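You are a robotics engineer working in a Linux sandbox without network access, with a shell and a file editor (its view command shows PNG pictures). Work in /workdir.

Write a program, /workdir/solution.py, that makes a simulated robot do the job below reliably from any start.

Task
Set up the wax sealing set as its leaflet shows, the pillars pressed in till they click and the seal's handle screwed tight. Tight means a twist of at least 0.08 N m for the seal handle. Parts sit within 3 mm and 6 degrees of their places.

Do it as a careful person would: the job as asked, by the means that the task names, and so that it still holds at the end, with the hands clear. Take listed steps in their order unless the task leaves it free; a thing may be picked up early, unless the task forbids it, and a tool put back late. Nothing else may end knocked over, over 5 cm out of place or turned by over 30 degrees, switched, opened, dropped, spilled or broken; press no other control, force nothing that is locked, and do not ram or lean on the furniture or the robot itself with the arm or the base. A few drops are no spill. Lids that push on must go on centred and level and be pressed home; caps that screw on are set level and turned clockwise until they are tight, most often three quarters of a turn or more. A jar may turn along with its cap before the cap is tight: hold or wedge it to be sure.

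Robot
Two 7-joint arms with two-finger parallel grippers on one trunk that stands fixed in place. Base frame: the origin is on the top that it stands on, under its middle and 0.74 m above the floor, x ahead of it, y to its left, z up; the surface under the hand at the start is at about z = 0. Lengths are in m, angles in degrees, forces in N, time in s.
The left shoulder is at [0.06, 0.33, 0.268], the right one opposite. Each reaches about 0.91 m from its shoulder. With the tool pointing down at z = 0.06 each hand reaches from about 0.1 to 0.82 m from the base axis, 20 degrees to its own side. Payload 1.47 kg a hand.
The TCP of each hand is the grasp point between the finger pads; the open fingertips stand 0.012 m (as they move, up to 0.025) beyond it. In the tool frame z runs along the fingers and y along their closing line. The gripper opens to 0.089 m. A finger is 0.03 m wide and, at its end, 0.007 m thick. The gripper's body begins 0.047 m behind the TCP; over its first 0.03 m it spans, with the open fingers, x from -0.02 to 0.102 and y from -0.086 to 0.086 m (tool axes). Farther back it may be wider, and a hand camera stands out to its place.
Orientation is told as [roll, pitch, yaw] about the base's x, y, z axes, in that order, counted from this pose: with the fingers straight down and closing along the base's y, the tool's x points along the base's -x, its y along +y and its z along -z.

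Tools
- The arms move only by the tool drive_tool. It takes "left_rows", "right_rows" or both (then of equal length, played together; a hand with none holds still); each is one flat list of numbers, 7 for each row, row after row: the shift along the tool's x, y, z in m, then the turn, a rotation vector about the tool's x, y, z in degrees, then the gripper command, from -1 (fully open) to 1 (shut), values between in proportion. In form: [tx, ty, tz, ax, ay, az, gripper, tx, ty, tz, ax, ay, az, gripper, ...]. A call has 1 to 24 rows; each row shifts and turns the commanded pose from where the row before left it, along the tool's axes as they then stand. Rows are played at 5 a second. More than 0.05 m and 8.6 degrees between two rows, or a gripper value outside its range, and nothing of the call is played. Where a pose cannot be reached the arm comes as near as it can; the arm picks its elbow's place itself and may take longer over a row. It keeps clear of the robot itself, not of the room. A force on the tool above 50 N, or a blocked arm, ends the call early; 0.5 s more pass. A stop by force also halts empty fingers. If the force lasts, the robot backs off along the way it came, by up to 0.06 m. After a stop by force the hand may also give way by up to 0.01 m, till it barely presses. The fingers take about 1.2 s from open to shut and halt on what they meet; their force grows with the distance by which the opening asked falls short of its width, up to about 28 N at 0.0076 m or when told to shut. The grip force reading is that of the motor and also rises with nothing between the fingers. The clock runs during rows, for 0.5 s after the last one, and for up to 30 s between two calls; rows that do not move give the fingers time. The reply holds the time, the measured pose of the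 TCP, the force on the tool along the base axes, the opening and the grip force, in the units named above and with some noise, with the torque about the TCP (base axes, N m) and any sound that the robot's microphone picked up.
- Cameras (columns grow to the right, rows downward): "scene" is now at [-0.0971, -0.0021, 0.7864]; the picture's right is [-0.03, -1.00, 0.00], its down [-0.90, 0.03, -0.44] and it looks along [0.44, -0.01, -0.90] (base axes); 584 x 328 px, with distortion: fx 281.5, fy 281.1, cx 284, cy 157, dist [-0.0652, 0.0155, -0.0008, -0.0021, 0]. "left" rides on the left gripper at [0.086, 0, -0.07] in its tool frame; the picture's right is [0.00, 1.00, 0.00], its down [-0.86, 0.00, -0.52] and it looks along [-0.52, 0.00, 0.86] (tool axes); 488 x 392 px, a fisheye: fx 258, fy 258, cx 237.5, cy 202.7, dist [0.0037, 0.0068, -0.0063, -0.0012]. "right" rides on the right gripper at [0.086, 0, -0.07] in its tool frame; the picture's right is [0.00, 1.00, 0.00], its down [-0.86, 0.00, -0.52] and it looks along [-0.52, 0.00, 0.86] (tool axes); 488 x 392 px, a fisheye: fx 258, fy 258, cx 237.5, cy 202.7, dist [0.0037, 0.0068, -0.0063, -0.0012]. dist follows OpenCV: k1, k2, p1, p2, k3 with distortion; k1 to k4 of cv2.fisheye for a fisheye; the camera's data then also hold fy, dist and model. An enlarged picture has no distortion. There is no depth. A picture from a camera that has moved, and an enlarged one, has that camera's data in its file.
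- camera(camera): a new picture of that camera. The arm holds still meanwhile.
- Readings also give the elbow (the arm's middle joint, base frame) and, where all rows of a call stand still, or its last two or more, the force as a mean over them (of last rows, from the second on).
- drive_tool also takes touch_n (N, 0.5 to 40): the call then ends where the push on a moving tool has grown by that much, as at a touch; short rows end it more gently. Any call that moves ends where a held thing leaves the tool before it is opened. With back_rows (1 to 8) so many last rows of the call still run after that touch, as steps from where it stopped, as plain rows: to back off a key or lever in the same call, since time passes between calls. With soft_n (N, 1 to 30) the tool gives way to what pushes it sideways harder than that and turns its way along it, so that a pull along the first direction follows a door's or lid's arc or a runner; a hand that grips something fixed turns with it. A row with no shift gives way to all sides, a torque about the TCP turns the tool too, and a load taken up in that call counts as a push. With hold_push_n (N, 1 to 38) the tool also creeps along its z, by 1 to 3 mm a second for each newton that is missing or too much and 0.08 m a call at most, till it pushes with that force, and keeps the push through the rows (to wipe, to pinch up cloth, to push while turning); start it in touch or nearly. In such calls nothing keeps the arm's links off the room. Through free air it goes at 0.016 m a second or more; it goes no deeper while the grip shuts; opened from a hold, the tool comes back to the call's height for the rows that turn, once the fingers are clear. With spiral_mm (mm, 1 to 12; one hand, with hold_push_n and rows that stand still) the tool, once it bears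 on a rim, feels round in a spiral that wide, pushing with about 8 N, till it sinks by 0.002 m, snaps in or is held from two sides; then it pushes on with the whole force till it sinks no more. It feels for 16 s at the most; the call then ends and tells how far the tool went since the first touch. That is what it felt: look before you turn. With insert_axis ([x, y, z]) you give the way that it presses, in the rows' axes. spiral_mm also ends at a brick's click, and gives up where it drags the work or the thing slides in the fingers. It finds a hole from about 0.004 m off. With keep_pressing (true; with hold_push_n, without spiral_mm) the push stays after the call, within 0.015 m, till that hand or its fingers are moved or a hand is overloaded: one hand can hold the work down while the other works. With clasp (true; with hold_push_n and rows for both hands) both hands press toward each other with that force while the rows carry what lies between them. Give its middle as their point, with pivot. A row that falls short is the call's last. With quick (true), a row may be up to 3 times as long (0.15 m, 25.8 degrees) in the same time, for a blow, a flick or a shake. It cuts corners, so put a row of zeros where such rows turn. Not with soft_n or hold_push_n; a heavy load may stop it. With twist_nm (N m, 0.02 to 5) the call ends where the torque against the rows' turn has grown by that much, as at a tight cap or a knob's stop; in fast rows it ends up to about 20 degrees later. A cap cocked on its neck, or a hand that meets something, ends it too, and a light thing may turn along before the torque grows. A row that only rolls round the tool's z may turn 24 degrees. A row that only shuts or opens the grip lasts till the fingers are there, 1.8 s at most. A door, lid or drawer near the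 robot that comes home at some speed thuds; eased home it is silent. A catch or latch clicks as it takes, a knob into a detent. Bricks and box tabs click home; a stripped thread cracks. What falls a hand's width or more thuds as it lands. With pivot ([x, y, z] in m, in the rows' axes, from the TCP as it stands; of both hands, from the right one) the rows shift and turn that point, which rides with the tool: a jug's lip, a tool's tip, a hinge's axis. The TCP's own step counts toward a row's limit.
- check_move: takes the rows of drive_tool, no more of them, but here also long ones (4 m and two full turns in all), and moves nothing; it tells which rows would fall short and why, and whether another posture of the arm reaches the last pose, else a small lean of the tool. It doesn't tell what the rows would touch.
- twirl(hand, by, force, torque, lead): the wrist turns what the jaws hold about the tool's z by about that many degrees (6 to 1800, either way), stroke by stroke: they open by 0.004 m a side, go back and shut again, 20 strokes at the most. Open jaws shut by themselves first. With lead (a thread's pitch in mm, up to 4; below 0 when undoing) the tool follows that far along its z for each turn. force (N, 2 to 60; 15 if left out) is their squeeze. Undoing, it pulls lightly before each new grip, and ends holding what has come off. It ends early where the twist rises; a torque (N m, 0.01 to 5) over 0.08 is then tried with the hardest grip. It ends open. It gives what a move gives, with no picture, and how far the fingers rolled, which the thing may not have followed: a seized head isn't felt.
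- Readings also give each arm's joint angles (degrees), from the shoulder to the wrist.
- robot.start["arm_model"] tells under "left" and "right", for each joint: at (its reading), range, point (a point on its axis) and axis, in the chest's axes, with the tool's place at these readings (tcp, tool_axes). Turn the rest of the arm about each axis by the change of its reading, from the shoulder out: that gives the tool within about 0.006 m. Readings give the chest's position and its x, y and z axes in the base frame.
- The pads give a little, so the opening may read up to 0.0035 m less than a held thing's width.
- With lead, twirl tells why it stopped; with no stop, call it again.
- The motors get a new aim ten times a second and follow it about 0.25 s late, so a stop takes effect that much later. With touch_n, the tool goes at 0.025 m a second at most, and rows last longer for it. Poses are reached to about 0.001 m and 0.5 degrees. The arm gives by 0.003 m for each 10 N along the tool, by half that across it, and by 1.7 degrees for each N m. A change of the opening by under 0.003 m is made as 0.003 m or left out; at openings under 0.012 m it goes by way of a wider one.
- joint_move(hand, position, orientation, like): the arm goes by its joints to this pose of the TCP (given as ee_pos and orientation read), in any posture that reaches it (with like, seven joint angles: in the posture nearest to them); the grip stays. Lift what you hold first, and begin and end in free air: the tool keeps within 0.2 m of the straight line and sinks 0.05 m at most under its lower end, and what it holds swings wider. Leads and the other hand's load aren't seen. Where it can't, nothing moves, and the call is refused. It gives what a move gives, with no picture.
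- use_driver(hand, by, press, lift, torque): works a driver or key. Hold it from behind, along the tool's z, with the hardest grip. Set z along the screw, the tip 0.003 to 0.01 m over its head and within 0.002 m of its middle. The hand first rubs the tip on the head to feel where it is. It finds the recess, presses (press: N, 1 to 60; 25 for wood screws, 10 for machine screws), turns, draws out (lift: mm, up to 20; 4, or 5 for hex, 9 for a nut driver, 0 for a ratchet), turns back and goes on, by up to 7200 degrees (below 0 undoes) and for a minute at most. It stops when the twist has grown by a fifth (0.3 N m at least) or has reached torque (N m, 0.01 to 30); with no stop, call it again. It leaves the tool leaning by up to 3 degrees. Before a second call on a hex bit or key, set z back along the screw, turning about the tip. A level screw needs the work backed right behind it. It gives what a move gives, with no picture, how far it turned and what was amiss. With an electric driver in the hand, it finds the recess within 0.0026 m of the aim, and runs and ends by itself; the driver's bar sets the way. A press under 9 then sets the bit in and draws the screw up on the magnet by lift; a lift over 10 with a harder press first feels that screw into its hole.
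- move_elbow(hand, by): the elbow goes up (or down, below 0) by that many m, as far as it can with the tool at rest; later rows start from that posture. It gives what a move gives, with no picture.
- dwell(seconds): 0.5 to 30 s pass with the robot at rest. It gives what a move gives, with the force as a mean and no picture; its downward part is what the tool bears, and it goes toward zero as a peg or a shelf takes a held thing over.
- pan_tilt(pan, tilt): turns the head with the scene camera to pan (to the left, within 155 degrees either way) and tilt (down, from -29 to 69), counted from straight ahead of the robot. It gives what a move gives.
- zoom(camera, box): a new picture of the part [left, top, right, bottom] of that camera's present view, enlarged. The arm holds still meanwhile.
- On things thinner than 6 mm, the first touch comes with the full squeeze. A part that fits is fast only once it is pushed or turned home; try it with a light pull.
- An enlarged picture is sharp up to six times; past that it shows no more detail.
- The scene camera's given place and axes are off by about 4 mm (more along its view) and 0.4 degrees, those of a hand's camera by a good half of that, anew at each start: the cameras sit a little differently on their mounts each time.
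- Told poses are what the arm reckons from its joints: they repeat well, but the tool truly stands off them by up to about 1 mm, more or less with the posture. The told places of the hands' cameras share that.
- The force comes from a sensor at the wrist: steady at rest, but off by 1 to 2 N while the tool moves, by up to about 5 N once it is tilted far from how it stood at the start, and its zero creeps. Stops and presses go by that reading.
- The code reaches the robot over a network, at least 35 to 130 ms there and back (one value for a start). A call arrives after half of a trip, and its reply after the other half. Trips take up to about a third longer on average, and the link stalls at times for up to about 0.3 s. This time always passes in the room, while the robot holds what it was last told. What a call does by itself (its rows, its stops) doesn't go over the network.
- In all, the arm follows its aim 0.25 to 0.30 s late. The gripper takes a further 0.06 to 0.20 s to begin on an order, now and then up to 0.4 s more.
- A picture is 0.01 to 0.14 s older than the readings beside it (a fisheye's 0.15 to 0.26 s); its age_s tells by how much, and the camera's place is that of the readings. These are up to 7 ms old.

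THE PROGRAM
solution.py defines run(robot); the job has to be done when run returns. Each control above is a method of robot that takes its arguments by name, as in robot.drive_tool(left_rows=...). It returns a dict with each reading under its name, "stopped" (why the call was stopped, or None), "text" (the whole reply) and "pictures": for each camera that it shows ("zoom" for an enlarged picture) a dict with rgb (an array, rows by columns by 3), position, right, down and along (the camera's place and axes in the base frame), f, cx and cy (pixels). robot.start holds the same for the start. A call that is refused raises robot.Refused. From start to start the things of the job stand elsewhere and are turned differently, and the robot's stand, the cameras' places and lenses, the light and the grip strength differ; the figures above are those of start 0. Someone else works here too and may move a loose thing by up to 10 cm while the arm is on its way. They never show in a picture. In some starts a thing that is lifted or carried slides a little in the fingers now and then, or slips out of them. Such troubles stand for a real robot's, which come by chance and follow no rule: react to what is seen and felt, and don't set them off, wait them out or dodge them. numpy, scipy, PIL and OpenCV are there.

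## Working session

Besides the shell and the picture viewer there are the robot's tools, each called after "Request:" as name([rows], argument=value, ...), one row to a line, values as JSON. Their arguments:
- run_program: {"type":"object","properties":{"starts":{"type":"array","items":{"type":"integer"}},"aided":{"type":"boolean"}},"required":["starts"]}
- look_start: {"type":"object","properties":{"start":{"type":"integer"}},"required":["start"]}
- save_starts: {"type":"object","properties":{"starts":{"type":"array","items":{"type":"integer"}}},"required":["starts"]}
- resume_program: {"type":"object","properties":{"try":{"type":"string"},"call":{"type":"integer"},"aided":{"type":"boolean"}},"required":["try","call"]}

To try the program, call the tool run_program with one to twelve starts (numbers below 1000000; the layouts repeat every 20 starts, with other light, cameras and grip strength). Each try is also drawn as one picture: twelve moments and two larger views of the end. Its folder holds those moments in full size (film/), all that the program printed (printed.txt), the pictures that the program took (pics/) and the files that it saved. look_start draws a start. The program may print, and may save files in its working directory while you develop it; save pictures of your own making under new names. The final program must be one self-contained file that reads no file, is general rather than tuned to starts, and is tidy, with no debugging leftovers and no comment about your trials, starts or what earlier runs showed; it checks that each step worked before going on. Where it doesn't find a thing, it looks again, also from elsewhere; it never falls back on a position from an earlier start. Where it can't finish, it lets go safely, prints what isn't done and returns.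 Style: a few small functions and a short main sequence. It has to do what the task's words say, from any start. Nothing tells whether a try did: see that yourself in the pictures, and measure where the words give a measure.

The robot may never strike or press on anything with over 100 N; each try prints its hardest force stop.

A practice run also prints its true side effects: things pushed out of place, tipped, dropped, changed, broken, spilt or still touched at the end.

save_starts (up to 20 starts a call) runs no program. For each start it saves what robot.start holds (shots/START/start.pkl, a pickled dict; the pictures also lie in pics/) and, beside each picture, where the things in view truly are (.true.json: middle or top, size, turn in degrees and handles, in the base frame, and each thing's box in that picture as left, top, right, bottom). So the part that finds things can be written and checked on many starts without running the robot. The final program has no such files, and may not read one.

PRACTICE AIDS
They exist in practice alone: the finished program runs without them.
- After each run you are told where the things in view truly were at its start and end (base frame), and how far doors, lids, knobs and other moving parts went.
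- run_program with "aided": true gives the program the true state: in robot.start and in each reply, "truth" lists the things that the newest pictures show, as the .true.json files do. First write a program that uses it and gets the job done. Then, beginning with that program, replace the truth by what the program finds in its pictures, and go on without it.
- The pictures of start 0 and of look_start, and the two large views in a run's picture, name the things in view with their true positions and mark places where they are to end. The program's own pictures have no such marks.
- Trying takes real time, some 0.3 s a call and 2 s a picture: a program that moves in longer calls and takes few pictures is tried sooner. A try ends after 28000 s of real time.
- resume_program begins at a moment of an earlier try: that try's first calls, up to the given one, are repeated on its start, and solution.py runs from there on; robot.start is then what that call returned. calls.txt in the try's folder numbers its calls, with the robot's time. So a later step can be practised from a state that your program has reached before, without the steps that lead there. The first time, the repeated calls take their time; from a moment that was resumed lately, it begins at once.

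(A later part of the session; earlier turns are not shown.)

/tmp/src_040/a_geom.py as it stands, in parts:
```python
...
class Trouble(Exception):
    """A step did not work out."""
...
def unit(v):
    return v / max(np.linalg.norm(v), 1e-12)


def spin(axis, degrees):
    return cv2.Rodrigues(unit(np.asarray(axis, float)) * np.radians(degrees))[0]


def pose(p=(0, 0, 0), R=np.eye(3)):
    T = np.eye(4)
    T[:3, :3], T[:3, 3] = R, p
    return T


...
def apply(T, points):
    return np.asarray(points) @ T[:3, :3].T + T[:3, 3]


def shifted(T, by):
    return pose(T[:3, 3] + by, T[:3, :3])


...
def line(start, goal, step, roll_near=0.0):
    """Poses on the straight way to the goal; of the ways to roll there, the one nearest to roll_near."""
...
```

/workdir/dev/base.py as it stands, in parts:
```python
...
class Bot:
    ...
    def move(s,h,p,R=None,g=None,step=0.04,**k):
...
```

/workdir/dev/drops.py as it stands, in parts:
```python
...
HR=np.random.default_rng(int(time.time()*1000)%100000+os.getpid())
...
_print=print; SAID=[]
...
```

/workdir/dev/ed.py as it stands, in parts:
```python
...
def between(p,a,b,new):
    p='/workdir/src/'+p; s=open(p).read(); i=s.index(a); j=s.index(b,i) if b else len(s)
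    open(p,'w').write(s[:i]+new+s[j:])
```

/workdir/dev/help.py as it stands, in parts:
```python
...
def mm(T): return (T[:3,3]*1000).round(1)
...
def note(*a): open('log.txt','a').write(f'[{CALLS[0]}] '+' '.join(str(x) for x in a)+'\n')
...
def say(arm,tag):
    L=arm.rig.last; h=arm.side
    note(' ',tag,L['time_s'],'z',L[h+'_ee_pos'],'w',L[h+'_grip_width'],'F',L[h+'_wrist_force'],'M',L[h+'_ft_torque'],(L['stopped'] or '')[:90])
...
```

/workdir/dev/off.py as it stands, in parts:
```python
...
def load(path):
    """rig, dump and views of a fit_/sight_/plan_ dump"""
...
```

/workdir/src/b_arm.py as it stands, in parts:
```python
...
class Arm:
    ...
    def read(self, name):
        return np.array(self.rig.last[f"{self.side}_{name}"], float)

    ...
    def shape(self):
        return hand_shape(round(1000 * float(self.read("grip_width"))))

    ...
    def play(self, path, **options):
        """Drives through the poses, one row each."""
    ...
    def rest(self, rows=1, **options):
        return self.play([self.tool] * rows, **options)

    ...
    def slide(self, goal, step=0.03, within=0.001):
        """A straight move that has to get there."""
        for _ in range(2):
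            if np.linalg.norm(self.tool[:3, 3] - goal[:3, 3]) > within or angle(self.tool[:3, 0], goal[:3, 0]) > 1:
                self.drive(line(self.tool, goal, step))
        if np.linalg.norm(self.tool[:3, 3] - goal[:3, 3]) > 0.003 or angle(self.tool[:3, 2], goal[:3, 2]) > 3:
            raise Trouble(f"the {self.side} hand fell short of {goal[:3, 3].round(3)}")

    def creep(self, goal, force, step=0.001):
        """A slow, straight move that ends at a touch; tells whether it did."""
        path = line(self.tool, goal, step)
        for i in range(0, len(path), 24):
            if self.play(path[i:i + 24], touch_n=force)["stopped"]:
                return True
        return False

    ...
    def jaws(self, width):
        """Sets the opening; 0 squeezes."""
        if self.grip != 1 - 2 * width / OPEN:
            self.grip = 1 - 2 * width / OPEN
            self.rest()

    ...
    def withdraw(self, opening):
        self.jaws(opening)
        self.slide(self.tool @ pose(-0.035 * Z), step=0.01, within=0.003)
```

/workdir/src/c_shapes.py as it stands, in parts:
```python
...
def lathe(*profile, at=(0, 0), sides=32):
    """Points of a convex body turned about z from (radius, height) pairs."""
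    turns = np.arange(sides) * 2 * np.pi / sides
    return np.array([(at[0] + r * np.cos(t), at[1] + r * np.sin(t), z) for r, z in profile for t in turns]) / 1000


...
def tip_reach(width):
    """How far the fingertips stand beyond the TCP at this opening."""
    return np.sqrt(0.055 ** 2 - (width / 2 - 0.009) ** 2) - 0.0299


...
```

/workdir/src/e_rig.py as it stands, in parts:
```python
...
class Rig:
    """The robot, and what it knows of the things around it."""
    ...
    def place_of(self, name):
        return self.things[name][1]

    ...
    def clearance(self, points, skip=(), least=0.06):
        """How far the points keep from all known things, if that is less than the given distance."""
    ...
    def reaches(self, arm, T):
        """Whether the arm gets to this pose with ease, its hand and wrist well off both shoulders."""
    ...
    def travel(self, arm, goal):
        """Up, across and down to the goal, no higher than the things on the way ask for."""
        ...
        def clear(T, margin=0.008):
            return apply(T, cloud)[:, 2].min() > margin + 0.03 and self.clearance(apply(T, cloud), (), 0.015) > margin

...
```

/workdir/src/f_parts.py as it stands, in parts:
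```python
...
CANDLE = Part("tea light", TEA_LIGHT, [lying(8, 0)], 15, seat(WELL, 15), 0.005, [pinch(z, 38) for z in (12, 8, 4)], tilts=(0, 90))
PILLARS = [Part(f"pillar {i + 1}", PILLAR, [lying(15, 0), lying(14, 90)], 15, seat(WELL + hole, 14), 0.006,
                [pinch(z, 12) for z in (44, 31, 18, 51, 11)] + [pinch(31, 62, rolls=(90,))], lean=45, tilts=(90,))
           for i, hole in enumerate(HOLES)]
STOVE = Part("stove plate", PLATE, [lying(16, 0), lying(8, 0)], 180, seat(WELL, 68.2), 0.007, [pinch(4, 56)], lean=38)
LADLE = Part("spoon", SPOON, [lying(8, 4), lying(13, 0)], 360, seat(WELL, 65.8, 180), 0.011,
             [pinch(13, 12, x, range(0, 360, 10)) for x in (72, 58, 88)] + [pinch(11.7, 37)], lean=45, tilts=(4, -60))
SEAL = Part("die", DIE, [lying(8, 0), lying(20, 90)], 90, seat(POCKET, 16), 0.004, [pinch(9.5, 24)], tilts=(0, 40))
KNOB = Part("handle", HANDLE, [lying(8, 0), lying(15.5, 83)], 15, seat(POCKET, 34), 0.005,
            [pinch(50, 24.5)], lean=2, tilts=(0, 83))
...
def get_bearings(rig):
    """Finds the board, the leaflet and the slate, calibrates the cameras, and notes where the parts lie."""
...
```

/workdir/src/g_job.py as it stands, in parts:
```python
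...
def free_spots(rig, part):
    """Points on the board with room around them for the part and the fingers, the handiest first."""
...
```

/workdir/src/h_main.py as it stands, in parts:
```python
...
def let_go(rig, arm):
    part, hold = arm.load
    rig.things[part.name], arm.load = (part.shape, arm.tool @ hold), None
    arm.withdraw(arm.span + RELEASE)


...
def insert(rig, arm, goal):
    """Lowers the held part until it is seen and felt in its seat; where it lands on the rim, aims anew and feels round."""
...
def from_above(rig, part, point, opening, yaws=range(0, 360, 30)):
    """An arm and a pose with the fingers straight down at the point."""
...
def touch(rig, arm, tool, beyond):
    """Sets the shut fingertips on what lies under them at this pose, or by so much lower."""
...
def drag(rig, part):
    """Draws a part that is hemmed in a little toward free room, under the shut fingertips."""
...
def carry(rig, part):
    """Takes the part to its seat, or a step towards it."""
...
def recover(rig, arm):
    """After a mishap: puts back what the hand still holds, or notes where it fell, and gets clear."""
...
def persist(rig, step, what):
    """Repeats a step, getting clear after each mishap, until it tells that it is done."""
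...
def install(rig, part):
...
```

```bash
cd /workdir && cat src/h_main.py
```

```text
# ---------------------------------------------------------------- handling

def grip(rig, part, move):
    """Takes hold of the part, after a last look from just above it."""
    arm, grasp, T, arm.span = move.arm, move.grasp, rig.place_of(part.name), move.width
    rig.park(rig.other(arm))
    arm.jaws(move.width + move.gap)
    rig.travel(arm, T @ grasp @ pose(-0.04 * Z))
    view = rig.picture(arm.side, around(apply(T, part.shape.middle), part.shape.radius + 0.01), part.name)
    seen, score = best_fit(part.shape, [view], [T], np.array([0.002, 0.002, 0, 0, 0, 0]), 8,
                           lambda near: 20 * np.linalg.norm((near - T)[:3, 3]), doubt=(0.002, 0.002, 1e-5, 0.01, 0.01, 0.3), reach=0.003)
    note('last look', mm(inverse(T) @ seen), round(score, 2), round(showing(part.shape, [view], seen), 2))
    if score < 0.25 * showing(part.shape, [view], seen):
        rig.aim = None
        raise Trouble(f"the {part.name} is no longer where it was")
    tool = seen @ grasp
    arm.slide(tool @ pose(-0.03 * Z), within=0.0005)
    if not arm.creep(tool, 5, 0.002) or np.linalg.norm((arm.tool - tool)[:3, 3]) < 0.007:
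        arm.jaws(0)
    say(arm, 'gripped')
    if not arm.holds():
        rig.missed.append(move.width)
        arm.withdraw(move.width + move.gap)
        raise Trouble(f"the fingers missed the {part.name}")
    hold = inverse(arm.tool) @ seen
    squared = swing(hold[:3, :3] @ grasp[:3, 1], Y) @ hold[:3, :3]
    pinch = apply(grasp, 0.018 * Z)
    arm.load, arm.source = (part, pose(apply(hold, pinch) * (1, 0, 1) - squared @ pinch, squared)), arm.tool
    del rig.things[part.name]


def let_go(rig, arm):
    part, hold = arm.load
    rig.things[part.name], arm.load = (part.shape, arm.tool @ hold), None
    arm.withdraw(arm.span + RELEASE)


def sight(rig, arm):
    """Where the held part is, by all three cameras, each set right by how it sees what takes the part."""
    part, hold = arm.load
    if not arm.holds():
        raise Trouble(f"the {part.name} slipped out of the fingers")
    base = STOVE if part is LADLE else FOOT
    close = around(apply(arm.tool @ hold, part.shape.middle), part.shape.radius + 0.01)
    both = np.vstack([close, apply(rig.place_of(base.name), base.shape.corners)])
    wide, *others = (rig.picture(camera, both, part.name) for camera in (arm.side, rig.other(arm).side, "scene"))
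    own, others = rig.picture(arm.side, close, part.name), [view for view in others if rig.anchor(view, base.name) > 0.3]
    if not others:
        rig.doubted = True
        raise Trouble(f"the {base.name} is no longer where it was")
    rig.anchor(wide, base.name)
    hand, own.camera, views = wide.camera @ inverse(own.camera) @ arm.tool, wide.camera, [own, *others]
    T = hand @ hold
    seen, score = best_fit(part.shape, views, [shifted(T, d * Z) for d in (0, -0.004, 0.004, -0.008)],
                           penalty=lambda slid: 8 * abs(slid[2, 3] - T[2, 3]), doubt=(0.002, 0.001, 0.003, 0.5, 3, 0.5),
                           axes=swing(hand[:3, 2], -Z) @ hand[:3, :3])
    note('sight', mm(inverse(arm.tool) @ hand), mm(inverse(T) @ seen), deg(inverse(T) @ seen), len(views), round(score, 2), round(showing(part.shape, views, seen), 2))
    if score <= 0.33 * showing(part.shape, views, seen):
        raise Trouble(f"the {part.name} has shifted in the fingers")
    arm.load = part, inverse(hand) @ seen
    return seen


def insert(rig, arm, goal):
    """Lowers the held part until it is seen and felt in its seat; where it lands on the rim, aims anew and feels round."""
    part, felt = arm.load[0], np.inf
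    for attempt in range(5):
        seen = sight(rig, arm)
        tool, error = goal @ inverse(seen) @ arm.tool, (seen - goal)[:3, 3]
        note('error', (1000 * error).round(1))
        if rig.fast or min(error[2], (error[2] + felt) / 2) < 0.002 and np.hypot(*error[:2]) < 0.002:
            return
        arm.slide(shifted(tool, (part.entry + 0.003) * Z), within=0.0003)
        arm.creep(shifted(tool, -0.003 * (part is not LADLE) * Z), 3 if part is LADLE else 6)
        note('touch', (1000 * (arm.tool - tool)[:3, 3]).round(1), arm.read('wrist_force'))
        if attempt and part is not LADLE and arm.holds() and (arm.tool - tool)[2, 3] > 0.002:
            arm.rest(5, hold_push_n=8, spiral_mm=3, insert_axis=(-arm.tool[2, :3]).tolist())
            note('spiral', (1000 * (arm.tool - tool)[:3, 3]).round(1), str(rig.last['stopped'])[:70])
        felt = abs((arm.tool - tool)[2, 3])
    raise Trouble(f"the {part.name} does not go in")


def from_above(rig, part, point, opening, yaws=range(0, 360, 30)):
    """An arm and a pose with the fingers straight down at the point."""
    for arm in rig.by_ease(point):
        for tool in sorted((upright(point, yaw) for yaw in yaws), key=lambda T: -arm.tool[:3, 0] @ T[:3, 0]):
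            if rig.reaches(arm, tool) and rig.room(hand_shape(opening), tool, [part.name]) > 0.001:
                return arm, tool
    rig.shunned.clear()
    raise Trouble(f"no hand gets over the {part.name}")


def touch(rig, arm, tool, beyond):
    """Sets the shut fingertips on what lies under them at this pose, or by so much lower."""
    rig.park(rig.other(arm))
    arm.jaws(0)
    rig.travel(arm, shifted(tool, 0.015 * Z))
    arm.slide(shifted(tool, 0.004 * Z), within=0.0005)
    if not arm.creep(shifted(tool, -beyond * Z), 3):
        raise Trouble("the fingertips met nothing")


def drag(rig, part):
    """Draws a part that is hemmed in a little toward free room, under the shut fingertips."""
    T, middle = rig.place_of(part.name), rig.place_of("board")[:3, 3]
    point, points = apply(T, part.pinches[0][0]), apply(T, part.shape.corners) + 0.002 * Z
    points = points[np.linalg.norm(points - point, axis=1) < 0.03]

    def gain(way):
        free = rig.clearance(points + way, [part.name, "table", "board"], 0.025)
        return free + 3 * rig.clearance(points + way, [part.name], 0) + 0.2 * way @ unit(middle - point)

    rig.shunned, rig.missed = [], []
    way = max(lathe((15, 0), (25, 0), sides=12), key=gain)
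    top = np.r_[(point + 0.008 * unit(way))[:2], points[:, 2].max() + tip_reach(0)]
    arm, tool = from_above(rig, part, top, 0, np.degrees(np.arctan2(way[1], way[0])) + np.array([0, 180, 30, 150, -30, -150]))
    note('drag', arm.side, mm(tool), (1000 * way).round())
    touch(rig, arm, tool, 0.012)
    arm.play(line(arm.tool, shifted(arm.tool, way), 0.002), hold_push_n=3)
    arm.withdraw(0)
    rig.things[part.name] = part.shape, shifted(T, way)


def carry(rig, part):
    """Takes the part to its seat, or a step towards it."""
    move = Planner(rig, part).plan() if len(rig.missed) < 2 else None
    if not move:
        return drag(rig, part)
    note('plan', move.arm.side, move.final, mm(move.grasp), deg(move.grasp @ pose(R=DOWN)), move.width, move.gap, mm(move.goal))
    arm = move.arm
    grip(rig, part, move)
    arm.slide(shifted(arm.tool, (0.006 + part.entry) * Z), step=0.005, within=0.003)
    rig.fast, tool = False, move.goal @ inverse(arm.load[1])
    rig.travel(arm, shifted(tool, (0.012 + part.entry * move.final) * Z))
    if move.final:
        insert(rig, arm, move.goal)
    else:
        arm.creep(shifted(tool, -0.004 * Z), 3)
    if part is KNOB and move.final:
        screw(rig, arm)
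    let_go(rig, arm)


def recover(rig, arm):
    """After a mishap: puts back what the hand still holds, or notes where it fell, and gets clear."""
    if arm.load and arm.holds():
        with suppress(Trouble):
            rig.travel(arm, shifted(arm.source, 0.025 * Z))
        arm.creep(arm.source if np.linalg.norm((arm.tool - arm.source)[:2, 3]) < 0.01 else shifted(arm.tool, -arm.tool[2, 3] * Z), 3)
        let_go(rig, arm)
    elif arm.load:
        (part, hold), arm.load = arm.load, None
        rig.things[part.name] = part.shape, pose((arm.tool @ hold)[:3, 3] * (1, 1, 0)) @ part.rests[-1]
    rig.park(arm)


# ---------------------------------------------------------------- fastening

def press(rig, part):
    """Pushes a pillar down with shut fingers until it clicks. The arm gives sideways under load, which would
    cock the pillar, so each step also takes that drift back."""
    arm, tool = from_above(rig, part, apply(rig.place_of(part.name), (0.062 + tip_reach(0)) * Z), 0)
    touch(rig, arm, tool, 0.004)
    start, zero, steps = arm.tool, arm.read("wrist_force")[2], []
    while not rig.fast and arm.read("wrist_force")[2] - zero < 42 and len(steps) < 40:
        steps.append((start - arm.tool)[:3, 3] * (1, 1, 0) - 0.0015 * Z)
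        if arm.play([shifted(arm.tool, steps[-1])] * 3)["stopped"]:
            steps = []
            break
    note('pressed', len(steps), arm.read('wrist_force'), mm(inverse(start) @ arm.tool), rig.fast)
    arm.drive(line(arm.tool, shifted(arm.tool, 0.015 * Z - sum(steps)), 0.005))
    if not rig.fast:
        rig.aim, rig.things[part.name] = None, (part.shape, rig.place_of(part.name) @ part.shape.over)
        raise Trouble(f"{part.name} does not click with this end down")


def screw(rig, arm):
    """Turns the handle on until the twist rises, and then tries it once more."""
    stops = 0
    for _ in range(5):
        reply = rig.call("twirl", hand=arm.side, by=90 if stops else 900, force=20, torque=0.14, lead=1000 * PITCH)
        note('twirl', reply['stopped'], reply.get('fingers rolled'), reply.get('strokes'), arm.read('ee_pos'), arm.read('wrist_force'))
        arm.grip = 1 - 2 * float(arm.read("grip_width")) / OPEN
        stops = stops + 1 if "twist" in (reply["stopped"] or "") else 0
        if stops == 2:
            rig.fast = True
            return


def fasten(rig, part):
    """Presses or screws a seated part home where it needs that; tells whether it is done."""
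    if part in PILLARS and not rig.fast:
        press(rig, part)
    if part is KNOB and not (rig.fast and off_seat(rig, part)[2, 3] < 0.0017 - THREAD):
        T, rig.fast = rig.place_of(part.name), False
        point, width, _ = part.pinches[0]
        arm, tool = from_above(rig, part, apply(T, point) + (tip_reach(width) - 0.01) * Z, 40)
        grip(rig, part, Move(arm, inverse(T) @ tool, width, 0.04 - width))
        screw(rig, arm)
        let_go(rig, arm)
        return False
    return True


# ---------------------------------------------------------------- the job

def in_place(rig, part):
    """Looks whether the part sits in its seat; where it seems just off, measures it once more against the slate."""
    if rig.doubted:
        locate(rig, FOOT)
        rig.doubted = False
    locate(rig, part)
    if not seated(rig, part) and np.linalg.norm(off_seat(rig, part)[:3, 3]) < 0.015:
        locate(rig, FOOT)
        locate(rig, part, anchored=True)
    note('==', part.name, 'seat', mm(off_seat(rig, part)), deg(off_seat(rig, part)), seated(rig, part))
    return seated(rig, part)


def persist(rig, step, what):
    """Repeats a step, getting clear after each mishap, until it tells that it is done."""
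    rig.shunned, rig.missed, rig.fast = [], [], False
    for _ in range(16):
        try:
            if step():
                return
        except Trouble as trouble:
            print(f"{what}: {trouble}; trying again")
            note('TROUBLE', what, trouble)
            rig.shunned += [rig.aim, (rig.aim[0], rig.aim[0].tool)] if rig.aim else []
            for arm in rig.arms:
                with suppress(Trouble):
                    recover(rig, arm)
    raise Trouble(f"{what} did not work out")


def install(rig, part):
    def step():
        return fasten(rig, part) if in_place(rig, part) else carry(rig, part)
    rig.placed = [other for other in rig.placed if other is not part]
    checkpoint(rig, part.name)
    persist(rig, step, f"putting in the {part.name}")
    rig.placed.append(part)


def run(robot):
    rig = Rig(robot)
    try:
        persist(rig, lambda: get_bearings(rig), "finding the set")
        for part in (CANDLE, *PILLARS, CANDLE, STOVE, LADLE, SEAL, KNOB):
            install(rig, part)
        if not in_place(rig, LADLE):
            install(rig, STOVE)
            install(rig, LADLE)
        print("The set stands as its leaflet shows.")
    except Trouble as trouble:
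        print(f"Gave up, as {trouble}. Not done:", ", ".join(part.name for part in PARTS if part not in rig.placed) or "the last check")
    for arm in rig.arms:
        with suppress(Trouble):
            recover(rig, arm)
```

```bash
cd /workdir && cat dev/p.py dev/drops.py dev/toss.py dev/none.py dev/ev.sh dev/ed.py; cat dev/t10.py; cat dev/u5.py; ls; ls tries | tail -30
```

```text
DROP={}; TOSS={n:1 for n in ('tea light','pillar 4','stove plate','spoon','die','handle')}; ORDER=[[CANDLE],[*PILLARS,STOVE,LADLE],[SEAL,KNOB]]; RESUME=None
# test harness: lets go of the first carries of some parts on the way
import os
_drive=Arm.drive
HR=np.random.default_rng(int(time.time()*1000)%100000+os.getpid())
def drive(self,path):
    if self.load and DROP.get(self.load[0].name,0)>0 and len(path)>2 and np.hypot(*(path[-1]-path[0])[:2,3])>0.03:
        DROP[self.load[0].name]-=1
        k=int(HR.integers(0,max(1,len(path)*0.8)))
        rows,last=[],self.tool
        for i,T in enumerate((path+[path[-1]]*4)[:min(k+4,24)]):
            st=inverse(last)@T; rows+=[*st[:3,3],*np.degrees(rotvec(st[:3,:3])),self.grip if i<k else 1-2*(self.span+0.008)/OPEN]; last=T
        self.grip=rows[-1]
        self.rig.call('drive_tool',**{self.side+'_rows':[float(v) for v in rows]})
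        note('DROPPED',self.load[0].name,self.read('ee_pos'))
        raise Trouble('test drop')
    return _drive(self,path)
Arm.drive=drive
_print=print; SAID=[]
def print(*a):
    t=' '.join(str(x) for x in a).replace('putting in the ','').replace('; trying again','')[:110]
    if t not in SAID[-1:]: _print(t)
    SAID.append(t)
    if len(SAID)>3 and len(set(SAID[-4:]))==1 and 'test drop' not in t: raise SystemError('stuck')
if ORDER:
    def run(robot):
        rig=restore(robot,RESUME) if RESUME else Rig(robot)
        try:
            if not RESUME: persist(rig, lambda: get_bearings(rig), "finding the set")
            for part in ORDER: install(rig,part)
            print('all done')
        except (Trouble,SystemError) as t: _print('gave up',t)
# test harness: sets parts loose over the leaflet's foot
_grip=grip
def grip(rig,part,move):
    _grip(rig,part,move)
    if TOSS.get(part.name,0)>0:
        TOSS[part.name]-=1; arm=move.arm
        arm.slide(shifted(arm.tool,0.02*Z),step=0.005,within=0.003)
        for k in range(400):
            spot_=apply(rig.place_of('leaflet'),(HR.uniform(-.19,.19),HR.uniform(-0.004,0.012),0.045+k*0.0002))
            R=spin(Z,HR.uniform(0,360))@arm.tool[:3,:3]; goal=pose(spot_-R@apply(arm.load[1],part.shape.middle),R)
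            cloud=np.vstack([arm.shape.cloud,apply(arm.load[1],part.shape.points[::5])])
            if rig.reaches(arm,goal) and rig.clearance(apply(goal,cloud))>0.009: break
        rig.travel(arm,goal); arm.jaws(arm.span+0.012); arm.rest(3)
        note('DROPPED',part.name,arm.read('ee_pos')); rig.aim=None
        raise Trouble('test drop')
def run(robot):
    rig=Rig(robot); persist(rig, lambda: get_bearings(rig), "finding the set")
    for chain_ in ORDER:
        try:
            for part in chain_: install(rig,part)
        except (Trouble,SystemError) as t: _print('gave up',t); SAID.clear()

#!/bin/bash
# events digest: run [from call] [to call]
grep "DROPPED\|drag\|TROUBLE\|pressed\|\] plan\|\] fit \|gripped\|last look\|STOP.*limit\|HEARD.*thud" /workdir/runs/$1/log.txt | awk -v a=${2:-0} -v b=${3:-99999} '{n=substr($1,2)+0; if(n>=a&&n<=b) print}' | sed 's/  */ /g; s/\[ /[/g; s/ \]/]/g; s/putting in the //; s/gripped [0-9.]* z/gripped/; s/ M \[.*//' | cut -c1-${4:-135}
def sub(p,pairs):
    p='/workdir/src/'+p; s=open(p).read()
    for a,b in pairs:
        assert s.count(a)==1,(p,a,s.count(a))
        s=s.replace(a,b)
    open(p,'w').write(s)
def between(p,a,b,new):
    p='/workdir/src/'+p; s=open(p).read(); i=s.index(a); j=s.index(b,i) if b else len(s)
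    open(p,'w').write(s[:i]+new+s[j:])
import sys; sys.path.insert(0,'/workdir/dev')
from off import *
class Fake:
    def __init__(s,n): s.start=pickle.load(open(f'/workdir/shots/{n}/start.pkl','rb'))
NAMES={'tea light':'tea light','stove plate':'stove plate','spoon':'melting spoon','die':'seal die','handle':'seal handle'}
def world(s):
    g=Rig(Fake(s)); b,l,f=tr(s,'board')[0],tr(s,'leaflet')[0],tr(s,'slate')[0]
    B=pose((*b['centre'][:2],0),spin(Z,b['yaw']))
    g.things.update(board=(BOARD,B),holders=(HOLDERS,B),leaflet=(LEAFLET,pose((*l['centre'][:2],0),spin(Z,l['yaw']))@pose((0,-0.1,0))))
    g.things[FOOT.name]=SLATE,pose((*f['centre'][:2],0.008),spin(Z,f['yaw']))
    return g
def settle(g,part,c,R):
    T=pose(np.array(c)-R@part.shape.middle,R)
    return T
def candidates(g,part,t):
    """poses that agree with the told yaw and tilt, the one that penetrates least first"""
    out=[]
    for a in range(0,360,10):
        for b in range(0,360,10):
            R=spin(Z,a)@spin(Y,t['tilt'])@spin(Z,b)
            if t['tilt'] and abs((np.degrees(np.arctan2(R[1,0],R[0,0]))-t['yaw']+180)%360-180)>6: continue
            if not t['tilt']: R=spin(Z,t['yaw'])
            T=settle(g,part,t['centre'],R); P=apply(T,part.shape.points[::3])
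            lo,hi=t['foot_top_z']; size=np.array(t['size'])
            ext=np.abs(R[2])@size/2
            out.append((-min(g.clearance(P,[k for k in g.things if k not in('table','board')]),0)+0.3*abs(ext-(hi-lo)/2),T))
            if not t['tilt']: return [T]
    return [T for _,T in sorted(out,key=lambda o:o[0])]
def fill(g,s):
    for p in PARTS:
        t=tr(s,'pillar')[PILLARS.index(p)] if p in PILLARS else (tr(s,NAMES[p.name]) or [None])[0]
        if t is None: print(s,'no truth',p.name); continue
        remember(g,p,candidates(g,p,t)[0])
def chain_(g,p):
    out=[]
    for k in range(4):
        t0=time.time()
        try: m=Planner(g,p).plan()
        except Trouble: out.append(f'FAIL({time.time()-t0:.0f}s)'); break
        T=g.place_of(p.name)
        k,q=min(enumerate(p.pinches),key=lambda kq:np.linalg.norm(kq[1][0]-apply(m.grasp,0.018*Z))); bite=round(1000*((m.grasp[:3,3]-q[0])@m.grasp[:3,2]+tip_reach(m.width)),1)
        out.append(f"{m.arm.side[0]}{angle((T@m.grasp)[:3,2],-Z):.0f}/{angle((m.goal@m.grasp)[:3,2],-Z):.0f}b{bite:g}"+(f'g{1000*m.gap:.0f}' if m.gap<.018 else '')+(f'p{k}' if k else '')+(f'({time.time()-t0:.0f}s)' if time.time()-t0>2 else ''))
        remember(g,p,m.goal)
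        if m.final: break
    remember(g,p,g.place_of(FOOT.name)@p.seat)
    return '' if len(out)==1 and re.match(r'.0/0b(10|5|3)$',out[0]) else '>'.join(out)
if __name__=='__main__':
  for s in map(int,sys.argv[1:]):
    g=world(s); fill(g,s)
    print(s,' '.join(n+':'+c for n,c in [(p.name[:2],chain_(g,p)) for p in PARTS if p.name in g.things] if c),flush=True)
import sys; sys.path.insert(0,'/workdir/dev')
from off import *
np.set_printoptions(suppress=True,linewidth=200,precision=3)
for f in sys.argv[1:]:
    g,D,vs,part=load('/workdir/runs/'+f); g.shunned=[]; remember(g,part,g.place_of(part.name)); t0=time.time(); P=Planner(g,part); T=g.place_of(part.name)
    try: m=S._plan(P); print(f,part.name,round(angle(T[:3,2],Z)),m.arm.side,m.final,mm(m.grasp),'lean',round(angle(-Z,(T@m.grasp)[:3,2])),round(angle(-Z,(m.goal@m.grasp)[:3,2])),m.width,m.gap,P.room,mm(m.goal),round(angle(m.goal[:3,2],Z)),round(time.time()-t0))
    except Trouble as e: print(f,e,round(time.time()-t0))
dev
pics
runs
shots
solution.py
src
start0ls: cannot access 'tries': No such file or directory
```

```bash
cd /workdir && python3 - <<'E'
import sys; sys.path.insert(0,'dev')
from ed import *
between('h_main.py','def drag(rig, part):','def carry(rig, part):','''def drag(rig, part):
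    """Draws a part that is hemmed in a little toward free room, under the shut fingertips."""
    T, middle = rig.place_of(part.name), rig.place_of("board")[:3, 3]
    point, points = apply(T, part.pinches[0][0]), apply(T, part.shape.points) + 0.002 * Z

    def gain(way):
        free = rig.clearance(points + way, [part.name, "table", "board"], 0.025)
        return free + 3 * rig.clearance(points + way, [part.name], 0) + 0.2 * way @ unit(middle - point)

    rig.shunned, rig.missed = [], []
    way = max(lathe((15, 0), (25, 0), sides=12), key=gain)
    rise = (points - point)[np.hypot(*(points - point).T[:2]) < 0.022, 2].max()
    yaws = np.degrees(np.arctan2(way[1], way[0])) + np.array([0, 180, 30, 150, -30, -150, 90, -90])
    arm, tool = from_above(rig, part, point + 0.003 * unit(way) + (rise + tip_reach(0)) * Z, 0, yaws)
    note('drag', arm.side, mm(tool), (1000 * way).round(), rise)
    touch(rig, arm, tool, rise + 0.002)
    arm.play(line(arm.tool, shifted(arm.tool, way), 0.002), hold_push_n=3)
    say(arm, 'dragged')
    arm.withdraw(0)
    rig.things[part.name] = part.shape, shifted(T, way)


''')
E
cat > dev/toss2.py <<'E'
# test harness: sets parts loose over the leaflet's foot, forces one drag, and brings them back to where they were
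class Back(Exception): pass
_grip=grip; FORCE={}
def grip(rig,part,move):
    _grip(rig,part,move); arm=move.arm
    arm.slide(shifted(arm.tool,0.02*Z),step=0.005,within=0.003)
    if TOSS.get(part.name,0)>0:
        TOSS[part.name]-=1
        for k in range(400):
            spot_=apply(rig.place_of('leaflet'),(HR.uniform(-.19,.19),HR.uniform(-0.004,0.012),0.045+k*0.0002))
            R=spin(Z,HR.uniform(0,360))@arm.tool[:3,:3]; goal=pose(spot_-R@apply(arm.load[1],part.shape.middle),R)
            cloud=np.vstack([arm.shape.cloud,apply(arm.load[1],part.shape.points[::5])])
            if rig.reaches(arm,goal) and rig.clearance(apply(goal,cloud))>0.009: break
        rig.travel(arm,goal); arm.jaws(arm.span+0.012); arm.rest(3)
        note('DROPPED',part.name,arm.read('ee_pos')); rig.aim=None; rig.missed=[0,0]
        raise Trouble('test drop')
    at=free_spots(rig,part)[0]; T=arm.tool@arm.load[1]; low=apply(T,part.shape.corners)[:,2].min()
    goal=shifted(arm.tool,at-np.r_[apply(T,part.shape.middle)[:2],low])
    try: rig.travel(arm,shifted(goal,0.012*Z)); arm.creep(goal,3); let_go(rig,arm)
    except Trouble: recover(rig,arm)
    _print('regripped',part.name); raise Back
def run(robot):
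    rig=Rig(robot); persist(rig, lambda: get_bearings(rig), "finding the set")
    for part in ORDER:
        TOSS[part.name]=1
        try: install(rig,part)
        except Back: SAID.clear()
        except (Trouble,SystemError) as t: _print('gave up',t); SAID.clear()
E
cat > dev/p.py <<'E'
DROP={}; TOSS={}; ORDER=[STOVE,LADLE,PILLARS[0],CANDLE,STOVE,KNOB,SEAL]; RESUME=None
E
dev/build.sh dev/p.py dev/drops.py dev/toss2.py
```

```text
(no output)
```

Request:
run_program(starts=[19,14])

```text
start 19: the program ran to its end; ended at 3616 s after 1596 calls; force stops 0; side effects: none; picture: runs/044_start19/film.png
truly, at the start (base frame, m): slate foot middle [0.328, -0.06, 0.018], turned 162.0 degrees; tea light middle [0.326, 0.25, 0.008], turned 88.0 degrees; stove plate middle [0.246, 0.152, 0.02], turned -89.0 degrees; melting spoon middle [0.326, -0.263, 0.024], turned 105.0 degrees; seal die middle [0.183, -0.195, 0.02], turned 110.0 degrees; brass pillar middle [0.345, 0.19, 0.046], turned -89.0 degrees; brass pillar middle [0.346, 0.145, 0.046], turned -89.0 degrees; brass pillar middle [0.347, 0.1, 0.046], turned -89.0 degrees; brass pillar middle [0.347, 0.055, 0.046], turned -89.0 degrees; seal handle middle [0.399, -0.31, 0.019], turned 96.0 degrees; sealing leaflet middle [0.56, -0.029, 0.133], turned -92.0 degrees; sealing project board middle [0.29, -0.081, 0.012], turned -89.0 degrees; painting cloth middle [0.311, 0.407, 0.02], its own corners [[0.293, 0.404, 0.001], [0.252, 0.326, 0.007], [0.356, 0.377, 0.001], [0.405, 0.513, 0.018]], 29% lying open
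truly, at the end (base frame, m): slate foot middle [0.314, -0.058, 0.018], turned 158.0 degrees; tea light middle [0.43, 0.134, 0.008], turned 47.0 degrees; stove plate middle [0.44, -0.147, 0.004], turned -89.0 degrees; melting spoon middle [0.418, 0.027, 0.007], turned 95.0 degrees; seal die middle [0.213, 0.052, 0.02], turned 40.0 degrees; brass pillar middle [0.345, 0.19, 0.046], turned -89.0 degrees; brass pillar middle [0.346, 0.145, 0.046], turned -89.0 degrees; brass pillar middle [0.346, 0.1, 0.046], turned -89.0 degrees; brass pillar middle [0.311, -0.157, 0.014], turned 89.0 degrees; seal handle middle [0.455, -0.087, 0.014], turned -161.0 degrees; sealing project board middle [0.289, -0.081, 0.012], turned -89.0 degrees; sealing leaflet middle [0.581, -0.027, 0.133], turned -89.0 degrees; painting cloth middle [0.311, 0.407, 0.02], its own corners [[0.293, 0.404, 0.001], [0.252, 0.326, 0.007], [0.356, 0.377, 0.001], [0.405, 0.513, 0.018]], 29% lying open; address label middle [0.287, 0.632, 0.075], turned -90.0 degrees
stove plate: the right hand was stopped: stopped in row 13 (right hand): the held thing left the tool; the com
stove plate: the fingers missed the stove plate
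gave up putting in the stove plate did not work out
spoon: test drop
spoon: the fingertips met nothing
spoon: the fingers missed the spoon
spoon: the fingertips met nothing
spoon: the fingers missed the spoon
spoon: the fingertips met nothing
spoon: the fingers missed the spoon
spoon: the fingertips met nothing
spoon: the fingers missed the spoon
spoon: the fingertips met nothing
spoon: the fingers missed the spoon
gave up putting in the spoon did not work out
pillar 1: test drop
regripped pillar 1
tea light: test drop
regripped tea light
gave up putting in the stove plate did not work out
handle: test drop
handle: no hand gets over the handle
gave up stuck
die: test drop
die: the fingers missed the die
regripped die

start 14: the program ran to its end; ended at 2476 s after 1090 calls; force stops 0; side effects: none; picture: runs/044_start14/film.png
truly, at the start (base frame, m): slate foot middle [0.274, -0.124, 0.018], turned -90.0 degrees; tea light middle [0.254, 0.016, 0.016], turned -90.0 degrees; stove plate middle [0.254, 0.11, 0.02], turned -90.0 degrees; melting spoon middle [0.377, -0.151, 0.015], turned 73.0 degrees; seal die middle [0.193, -0.165, 0.02], turned 55.0 degrees; brass pillar middle [0.354, 0.146, 0.046], turned -90.0 degrees; brass pillar middle [0.354, 0.101, 0.046], turned -90.0 degrees; brass pillar middle [0.354, 0.056, 0.046], turned -90.0 degrees; brass pillar middle [0.354, 0.011, 0.046], turned -90.0 degrees; seal handle middle [0.339, -0.377, 0.019], turned 40.0 degrees; sealing leaflet middle [0.534, -0.174, 0.133], turned -92.0 degrees; sealing project board middle [0.294, -0.124, 0.012], turned -90.0 degrees; painting cloth middle [0.311, 0.357, 0.02], its own corners [[0.293, 0.354, 0.001], [0.252, 0.276, 0.007], [0.356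, 0.327, 0.001], [0.405, 0.463, 0.018]], 29% lying open
truly, at the end (base frame, m): slate foot middle [0.274, -0.124, 0.018], turned -90.0 degrees; tea light middle [0.486, -0.111, 0.02], turned 160.0 degrees; stove plate middle [0.441, -0.122, 0.004], turned 90.0 degrees; melting spoon middle [0.236, -0.288, 0.015], turned -89.0 degrees; seal die middle [0.463, -0.037, 0.01], turned 82.0 degrees; brass pillar middle [0.354, 0.146, 0.046], turned -90.0 degrees; brass pillar middle [0.354, 0.101, 0.046], turned -90.0 degrees; brass pillar middle [0.384, -0.047, 0.014], turned -8.0 degrees; brass pillar middle [0.354, 0.011, 0.046], turned -90.0 degrees; seal handle middle [0.207, 0.027, 0.019], turned 45.0 degrees; painting cloth middle [0.311, 0.357, 0.02], its own corners [[0.293, 0.354, 0.001], [0.252, 0.276, 0.007], [0.356, 0.327, 0.001], [0.405, 0.463, 0.018]], 29% lying open; address label middle [0.287, 0.582, 0.075], turned -90.0 degrees; sealing leaflet middle [0.584, -0.186, 0.133], turned -96.0 degrees; label feeder middle [0.325, 0.582, 0.038], turned -90.0 degrees
stove plate: test drop
gave up putting in the stove plate did not work out
spoon: test drop
spoon: no hand gets over the spoon
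spoon: the fingers missed the spoon
regripped spoon
pillar 1: test drop
regripped pillar 1
tea light: test drop
regripped tea light
gave up putting in the stove plate did not work out
handle: test drop
regripped handle
die: test drop
regripped die
```

```bash
cd /workdir && dev/ev.sh 044_start14 | head -120; 
```

```text
[45] fit stove plate [252.3 109.4 13.1] 0.0 0.68
[45] plan right True [0. 0. 18.7] [0. 0. 0.] 0.056 0.018 [271.6 -88.5 76.2]
[48] last look [0.1 -0.2 0.] 0.72 1.0
[52] gripped [0.2521, 0.1094, 0.0315] w 0.0559 F [-0.2, -0.1, 0.6]
[59] DROPPED stove plate [0.4432 -0.0974 0.1109]
[59] TROUBLE stove plate test drop
[73] fit stove plate [438.8 -88.3 18.5] 45.1 0.67
[73] drag right [436. -91.2 71.7] [-0. -25. 0.] 0.02465563419321587
[79] dragged 160.1 z [0.4365, -0.1161, 0.0574] w 0.0 F [-0.2, 0.3, 1.0]
[85] fit stove plate [422.8 -88.7 32.5] 84.0 0.4
[90] fit stove plate [440.5 -90.1 15.4] 37.7 0.68
[100] fit stove plate [440.8 -90.6 14.8] 37.8 0.79
[105] fit stove plate [440.9 -90.6 14.9] 37.9 0.74
[105] drag right [438.4 -93.5 67.3] [-0. -25. 0.] 0.022397614351868343
[111] dragged 237.7 z [0.4394, -0.1192, 0.0497] w 0.0 F [-0.2, 0.7, 0.3]
[117] fit stove plate [442.2 -93.7 11.5] 30.0 0.59
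[122] fit stove plate [442.5 -93.6 12.2] 30.1 0.62
[122] drag right [439. -96.1 55.] [-13. -22. 0.] 0.013017291198458333
[127] dragged 279.7 z [0.4262, -0.117, 0.0396] w 0.0 F [-0.4, 1.4, 1.8]
[133] fit stove plate [442.8 -95.7 11.2] 28.4 0.76
[138] fit stove plate [442.7 -95.8 11.2] 28.3 0.72
[138] drag right [439.3 -98.3 53.9] [-13. -22. 0.] 0.012654540719248236
[144] dragged 322.9 z [0.4259, -0.1206, 0.0379] w 0.0 F [-0.2, 1.3, 1.6]
[151] fit stove plate [422. -92.6 33.] 86.0 0.52
[156] fit stove plate [421.9 -94.6 33.3] 85.9 0.34
[166] fit stove plate [442.9 -96.3 10.4] 27.0 0.75
[172] fit stove plate [443. -96.4 10.8] 27.2 0.67
[172] drag right [439.7 -98.9 53.2] [-13. -22. 0.] 0.012446089537053211
[178] dragged 402.7 z [0.428, -0.1191, 0.0396] w 0.0 F [0.2, 2.2, 2.1]
[184] fit stove plate [441.7 -98. 13.1] 33.9 0.39
[189] fit stove plate [443.1 -97.9 10.1] 25.3 0.72
[189] drag right [439.9 -100.4 52.] [-13. -22. 0.] 0.012054713884898483
[196] dragged 447.5 z [0.4276, -0.1231, 0.0374] w 0.0 F [0.0, 1.3, 2.1]
[202] fit stove plate [443.5 -98.8 10.] 24.0 0.76
[207] fit stove plate [443.3 -98.8 9.6] 23.9 0.71
[207] drag right [440.2 -101.3 51.1] [-13. -22. 0.] 0.011752285979617038
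[214] dragged 493.1 z [0.4281, -0.1228, 0.041] w 0.0 F [-0.3, 1.9, 1.9]
[220] fit stove plate [441.6 -98.6 12.3] 22.8 0.48
[229] fit stove plate [443.3 -99.5 8.7] 21.8 0.68
[229] drag right [440.4 -102. 49.9] [-13. -22. 0.] 0.011309748992645682
[235] dragged 542.2 z [0.4289, -0.1232, 0.0397] w 0.0 F [0.1, 1.6, 1.6]
[241] fit stove plate [443.6 -100.8 7.7] 19.1 0.71
[259] fit stove plate [443.5 -100.8 7.5] 19.0 0.7
[259] drag right [440.7 -103.3 48.1] [-13. -22. 0.] 0.010687571445585834
[266] dragged 603.9 z [0.4287, -0.1243, 0.0384] w 0.0 F [0.1, 1.4, 1.9]
[274] fit stove plate [443.6 -101.6 7.6] 15.7 0.52
[279] fit stove plate [443.9 -102.9 6.2] 17.0 0.59
[279] drag right [441.3 -105.4 46.7] [-13. -22. 0.] 0.01022897269883051
[286] dragged 652.0 z [0.4294, -0.1269, 0.0361] w 0.0 F [0.4, 1.9, 1.7]
[292] fit stove plate [444.1 -104.1 4.4] 13.6 0.65
[297] fit stove plate [444. -104.1 4.6] 13.5 0.64
[297] drag right [441.6 -106.6 44.5] [-13. -22. 0.] 0.009413011220652124
[304] dragged 697.6 z [0.4295, -0.1274, 0.0345] w 0.0 F [0.6, 2.0, 2.0]
[311] fit stove plate [443.8 -105.4 3.8] 9.8 0.68
[315] fit stove plate [444. -105.2 3.3] 10.1 0.63
[315] drag right [441.8 -107.7 41.8] [-13. -22. 0.] 0.00857592817533458
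[321] dragged 740.4 z [0.4297, -0.1289, 0.0324] w 0.0 F [0.4, 2.7, 2.7]
[328] fit stove plate [443.8 -106.7 2.] 7.0 0.7
[333] fit stove plate [443.8 -107. 1.4] 7.0 0.63
[333] drag right [441.8 -109.5 39.9] [-13. -22. 0.] 0.007812335852176062
[339] dragged 785.6 z [0.4305, -0.1303, 0.0297] w 0.0 F [1.9, 3.2, 4.3]
[347] fit stove plate [442.8 -109. -1.3] 0.0 0.7
[352] fit stove plate [442.7 -109.1 -1.4] 0.0 0.63
[352] drag right [441.2 -111.7 34.4] [-13. -22. 0.] 0.006003306629897735
[358] dragged 831.9 z [0.4296, -0.1329, 0.0293] w 0.0 F [0.9, 2.7, 3.2]
[365] fit stove plate [442.1 -113.9 -1.3] 0.0 0.71
[370] fit stove plate [442.2 -114.1 -1.7] 0.0 0.67
[370] drag right [440.7 -116.7 34.4] [-13. -22. 0.] 0.006004024948004514
[377] dragged 878.6 z [0.4289, -0.1379, 0.0297] w 0.0 F [1.1, 2.5, 2.9]
[384] fit spoon [363. -188.4 7.4] 3.8 0.79
[384] plan right True [71. 0. 33.] [0. 0. 0.] 0.012 0.018 [271.6 -88.5 73.8]
[389] last look [-0.3 -0.7 -0.] 0.82 1.0
[393] gripped [0.3846, -0.1192, 0.036] w 0.0127 F [0.0, 0.7, 0.0]
[402] DROPPED spoon [0.4616 -0.3177 0.084]
[402] TROUBLE spoon test drop
[411] fit spoon [444.5 -250.9 -0.9] 4.5 0.71
[415] fit spoon [444.7 -250.7 -0.5] 4.6 0.72
[415] TROUBLE spoon no hand gets over the spoon
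[423] fit spoon [443.9 -250.5 0.5] 4.9 0.79
[427] fit spoon [443.9 -250.7 0.5] 4.9 0.63
[427] plan right True [69.9 0. 33.] [0. 0. 0.] 0.012 0.018 [271.6 -88.5 73.8]
[431] last look [0.7 0.5 0.1] 0.71 1.0
[434] gripped [0.4485, -0.326, 0.0547] w 0.03 F [0.5, 0.6, -0.1]
[435] TROUBLE spoon the fingers missed the spoon
[441] fit spoon [444.7 -251. -0.8] 4.5 0.75
[441] plan right True [-2.3 0. 33.] [0. 0. 0.] 0.037 0.018 [271.6 -88.5 73.8]
[444] last look [-0.4 -0.4 -0.] 0.71 1.0
[446] gripped [0.4444, -0.2515, 0.0502] w 0.0544 F [-0.4, 0.7, 0.6]
[447] TROUBLE spoon the fingers missed the spoon
[454] fit spoon [444.5 -250.8 -0.9] 4.4 0.75
[454] drag right [445.4 -320.9 41.8] [-12. 22. 0.] 0.00937726845575844
[460] dragged 1097.2 z [0.4334, -0.2988, 0.0369] w 0.0 F [1.1, -1.0, 4.0]
[466] fit spoon [4.343e+02 -2.291e+02 -4.000e-01] 4.4 0.79
[466] plan right True [69.9 0. 33.] [0. 0. 0.] 0.012 0.01 [271.6 -88.5 73.8]
[470] last look [0.3 -0. 0.] 0.8 1.0
[474] gripped [0.4362, -0.3019, 0.0283] w 0.0127 F [0.4, 0.5, 0.0]
[489] fit pillar 1 [352.3 56.8 12.8] 0.0 0.56
[489] plan left True [0. 0. 59.] [0. 0. -15.] 0.012 0.018 [252.6 -56.5 22.]
[496] last look [-0. 0.5 0.] 0.82 1.0
[500] gripped [0.3529, 0.0565, 0.0724] w 0.012 F [0.3, 0.2, 0.1]
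[506] DROPPED pillar 1 [0.4835 -0.1357 0.0832]
[506] TROUBLE pillar 1 test drop
[515] fit pillar 1 [468.3 -133.9 7.] 30.6 0.76
[521] fit pillar 1 [468.6 -133.4 6.3] 30.2 0.69
[521] drag right [490.7 -137.7 87.6] [-0. -25. 0.] 0.01885902439271811
[527] dragged 1240.0 z [0.4916, -0.1638, 0.076] w 0.0 F [0.4, 0.7, 0.2]
[533] fit pillar 1 [477.7 -127. 11.1] 95.6 0.75
[539] fit pillar 1 [469.9 -188.5 4.7] 84.6 0.64
[539] plantime 6
[539] plan left False [-19. 11.5 31.] [69.3 -69.3 -69.3] 0.062 0.01 [384.8 -17.5 13.9]
[545] last look [-0. -3.2 -0.7] 0.74 1.0
[549] gripped [0.4653, -0.1588, 0.0268] w 0.0619 F [0.0, 0.9, 0.0]
[566] fit tea light [254.4 16.2 24.8] 180.0 0.85
[566] plan left True [0. 0. 31.2] [-0. -0. -165.] 0.038 0.018 [271.6 -88.5 23.]
[569] last look [-0.7 -0.3 -0.] 0.86 1.0
[573] gripped [0.2544, 0.0163, 0.0388] w 0.0372 F [0.0, 0.7, 0.1]
[579] DROPPED tea light [0.4871 -0.1126 0.0841]
[579] TROUBLE tea light test drop
[588] fit tea light [488.7 -106.8 15.5] 60.2 0.72
[588] drag right [478.3 -109.1 67.1] [-0. -15. 0.] 0.02029207894376428
```

```bash
cd /workdir && dev/ev.sh 044_start19 | head -70; 
```

```text
[47] fit stove plate [245.5 152.9 16.1] 0.0 0.78
[47] plan right True [0. 0. 15.7] [0. 0. 0.] 0.056 0.018 [361.2 -70.5 76.2]
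[50] last look [0.1 -0.4 -0.] 0.88 1.0
[54] gripped [0.2455, 0.1533, 0.0322] w 0.056 F [0.6, -0.4, 0.1]
[57] TROUBLE stove plate the right hand was stopped: stopped in row 13 (right hand): the held thing left the tool; the commanded pose i
[64] fit stove plate [441.1 -174.8 10.] 19.5 0.73
[70] fit stove plate [441.1 -174.8 9.9] 19.6 0.75
[70] plan right True [0. 0. 24.2] [0. 0. 180.] 0.056 0.005 [361.2 -70.5 76.2]
[74] last look [0.1 0.4 0.1] 0.81 1.0
[76] gripped [0.4306, -0.1741, 0.0397] w 0.0608 F [-0.7, -0.1, 2.0]
[77] TROUBLE stove plate the fingers missed the stove plate
[84] fit stove plate [441.1 -174.6 9.7] 19.7 0.71
[84] plan left True [11.5 0. 24.2] [0. 0. 0.] 0.056 0.005 [361.2 -70.5 76.2]
[93] last look [-0.3 1.5 0.5] 0.76 1.0
[97] gripped [0.4293, -0.1627, 0.0388] w 0.0 F [0.0, -0.4, -0.1]
[99] TROUBLE stove plate the fingers missed the stove plate
[108] fit stove plate [442.8 -175.8 8.6] 18.5 0.78
[108] drag right [441.5 -172.7 47.7] [0. 25. 0.] 0.01058027615264909
[115] dragged 251.3 z [0.4423, -0.1475, 0.0361] w 0.0 F [0.1, 0.3, 1.0]
[121] fit stove plate [441.9 -173.1 3.] 6.5 0.78
[127] fit stove plate [441.7 -173.2 2.7] 6.3 0.66
[127] drag right [441.3 -170.2 39.2] [0. 25. 0.] 0.00763511197435499
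[133] dragged 297.2 z [0.4418, -0.1444, 0.0324] w 0.0 F [0.1, -1.1, 2.9]
[140] fit stove plate [4.416e+02 -1.486e+02 4.000e-01] 0.0 0.7
[140] drag right [441.6 -145.6 34.4] [0. 25. 0.] 0.0060021090739517625
[147] dragged 324.6 z [0.4419, -0.1198, 0.0326] w 0.0 F [0.4, -1.3, 3.5]
[154] fit stove plate [4.410e+02 -1.233e+02 1.000e-01] 0.0 0.69
[154] drag right [441. -126.3 34.4] [-0. -15. 0.] 0.006001312510540458
[160] dragged 349.6 z [0.4422, -0.1397, 0.0323] w 0.0 F [0.5, 2.0, 3.2]
[167] fit stove plate [4.415e+02 -1.374e+02 4.000e-01] 0.0 0.7
[167] drag right [441.5 -134.4 34.4] [0. 15. 0.] 0.006003286225223006
[173] dragged 374.6 z [0.4424, -0.1195, 0.0324] w 0.0 F [-0.1, -0.8, 2.7]
[180] fit stove plate [4.414e+02 -1.230e+02 3.000e-01] 0.0 0.71
[180] drag right [441.4 -120. 34.4] [0. 25. 0.] 0.0060011943422588546
[186] dragged 400.9 z [0.4421, -0.0946, 0.0323] w 0.0 F [0.2, -1.2, 3.2]
[193] fit stove plate [443. -98.9 8.1] 15.2 0.22
[198] fit stove plate [4.42e+02 -9.76e+01 2.00e-01] 0.0 0.31
[213] fit stove plate [462. -94.8 7.8] 20.5 -0.18
[221] fit stove plate [435.4 -98.9 11.] 12.9 0.15
[231] fit stove plate [459.6 -97.4 11.8] 0.0 0.14
[235] fit stove plate [4.42e+02 -9.79e+01 2.00e-01] 0.0 0.69
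[235] drag right [439. -97.9 34.4] [-25. 0. 0.] 0.006002819466652797
[242] dragged 511.2 z [0.4193, -0.0986, 0.0323] w 0.0 F [9.3, -2.1, 4.0]
[250] fit stove plate [4.383e+02 -9.810e+01 -2.000e-01] 0.0 0.76
[255] fit stove plate [438.3 -98. -0.] 0.0 0.71
[255] drag right [435.3 -98. 34.4] [-25. 0. 0.] 0.006002500621038054
[262] dragged 560.0 z [0.4143, -0.0983, 0.0326] w 0.0 F [8.7, -0.6, 1.7]
[270] fit stove plate [439.3 -100.7 1.7] 11.6 -0.34
[281] fit stove plate [4.383e+02 -9.770e+01 -4.000e-01] 0.0 0.76
[281] drag right [435.3 -97.7 34.4] [-25. 0. 0.] 0.006001201608107791
[287] dragged 607.2 z [0.4116, -0.0978, 0.0322] w 0.0 F [2.0, -0.8, 2.9]
[294] fit stove plate [437.8 -106.6 40.1] 60.8 0.2
[300] fit stove plate [434.8 -106.1 42.5] 65.7 0.31
[313] fit stove plate [436.2 -87.8 40.1] 0.0 0.19
[318] fit stove plate [4.361e+02 -9.750e+01 -3.000e-01] 12.2 -1.06
[330] fit stove plate [436.1 -86.2 42.5] 14.9 0.16
[334] fit stove plate [441.6 -98.1 4.9] 10.5 -0.26
[346] fit stove plate [441.5 -95.8 9.7] 20.1 0.1
[350] fit stove plate [452.5 -100.1 38.9] 73.8 0.52
[354] fit stove plate [452.6 -100.1 38.8] 73.8 0.33
[367] fit stove plate [453.7 -84.5 11.5] 21.7 -0.65
[372] fit stove plate [433.1 -94.6 4.2] 11.5 -0.69
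[393] fit stove plate [4.381e+02 -9.740e+01 1.000e-01] 0.0 0.66
[393] drag right [435.1 -97.4 34.4] [-25. 0. 0.] 0.006001696578668633
[399] dragged 825.5 z [0.4109, -0.0977, 0.0324] w 0.0 F [2.7, -0.8, 3.2]
[406] fit stove plate [4.38e+02 -9.76e+01 -2.00e-01] 0.0 0.79
[413] fit stove plate [438.1 -97.7 0.] 0.0 0.74
[413] drag right [435.1 -97.7 34.4] [-25. 0. 0.] 0.0060040882063900685
[420] dragged 874.5 z [0.4113, -0.0973, 0.0323] w 0.0 F [2.9, -0.7, 3.2]
[427] fit stove plate [442.5 -99.9 3.7] 10.0 0.26
```

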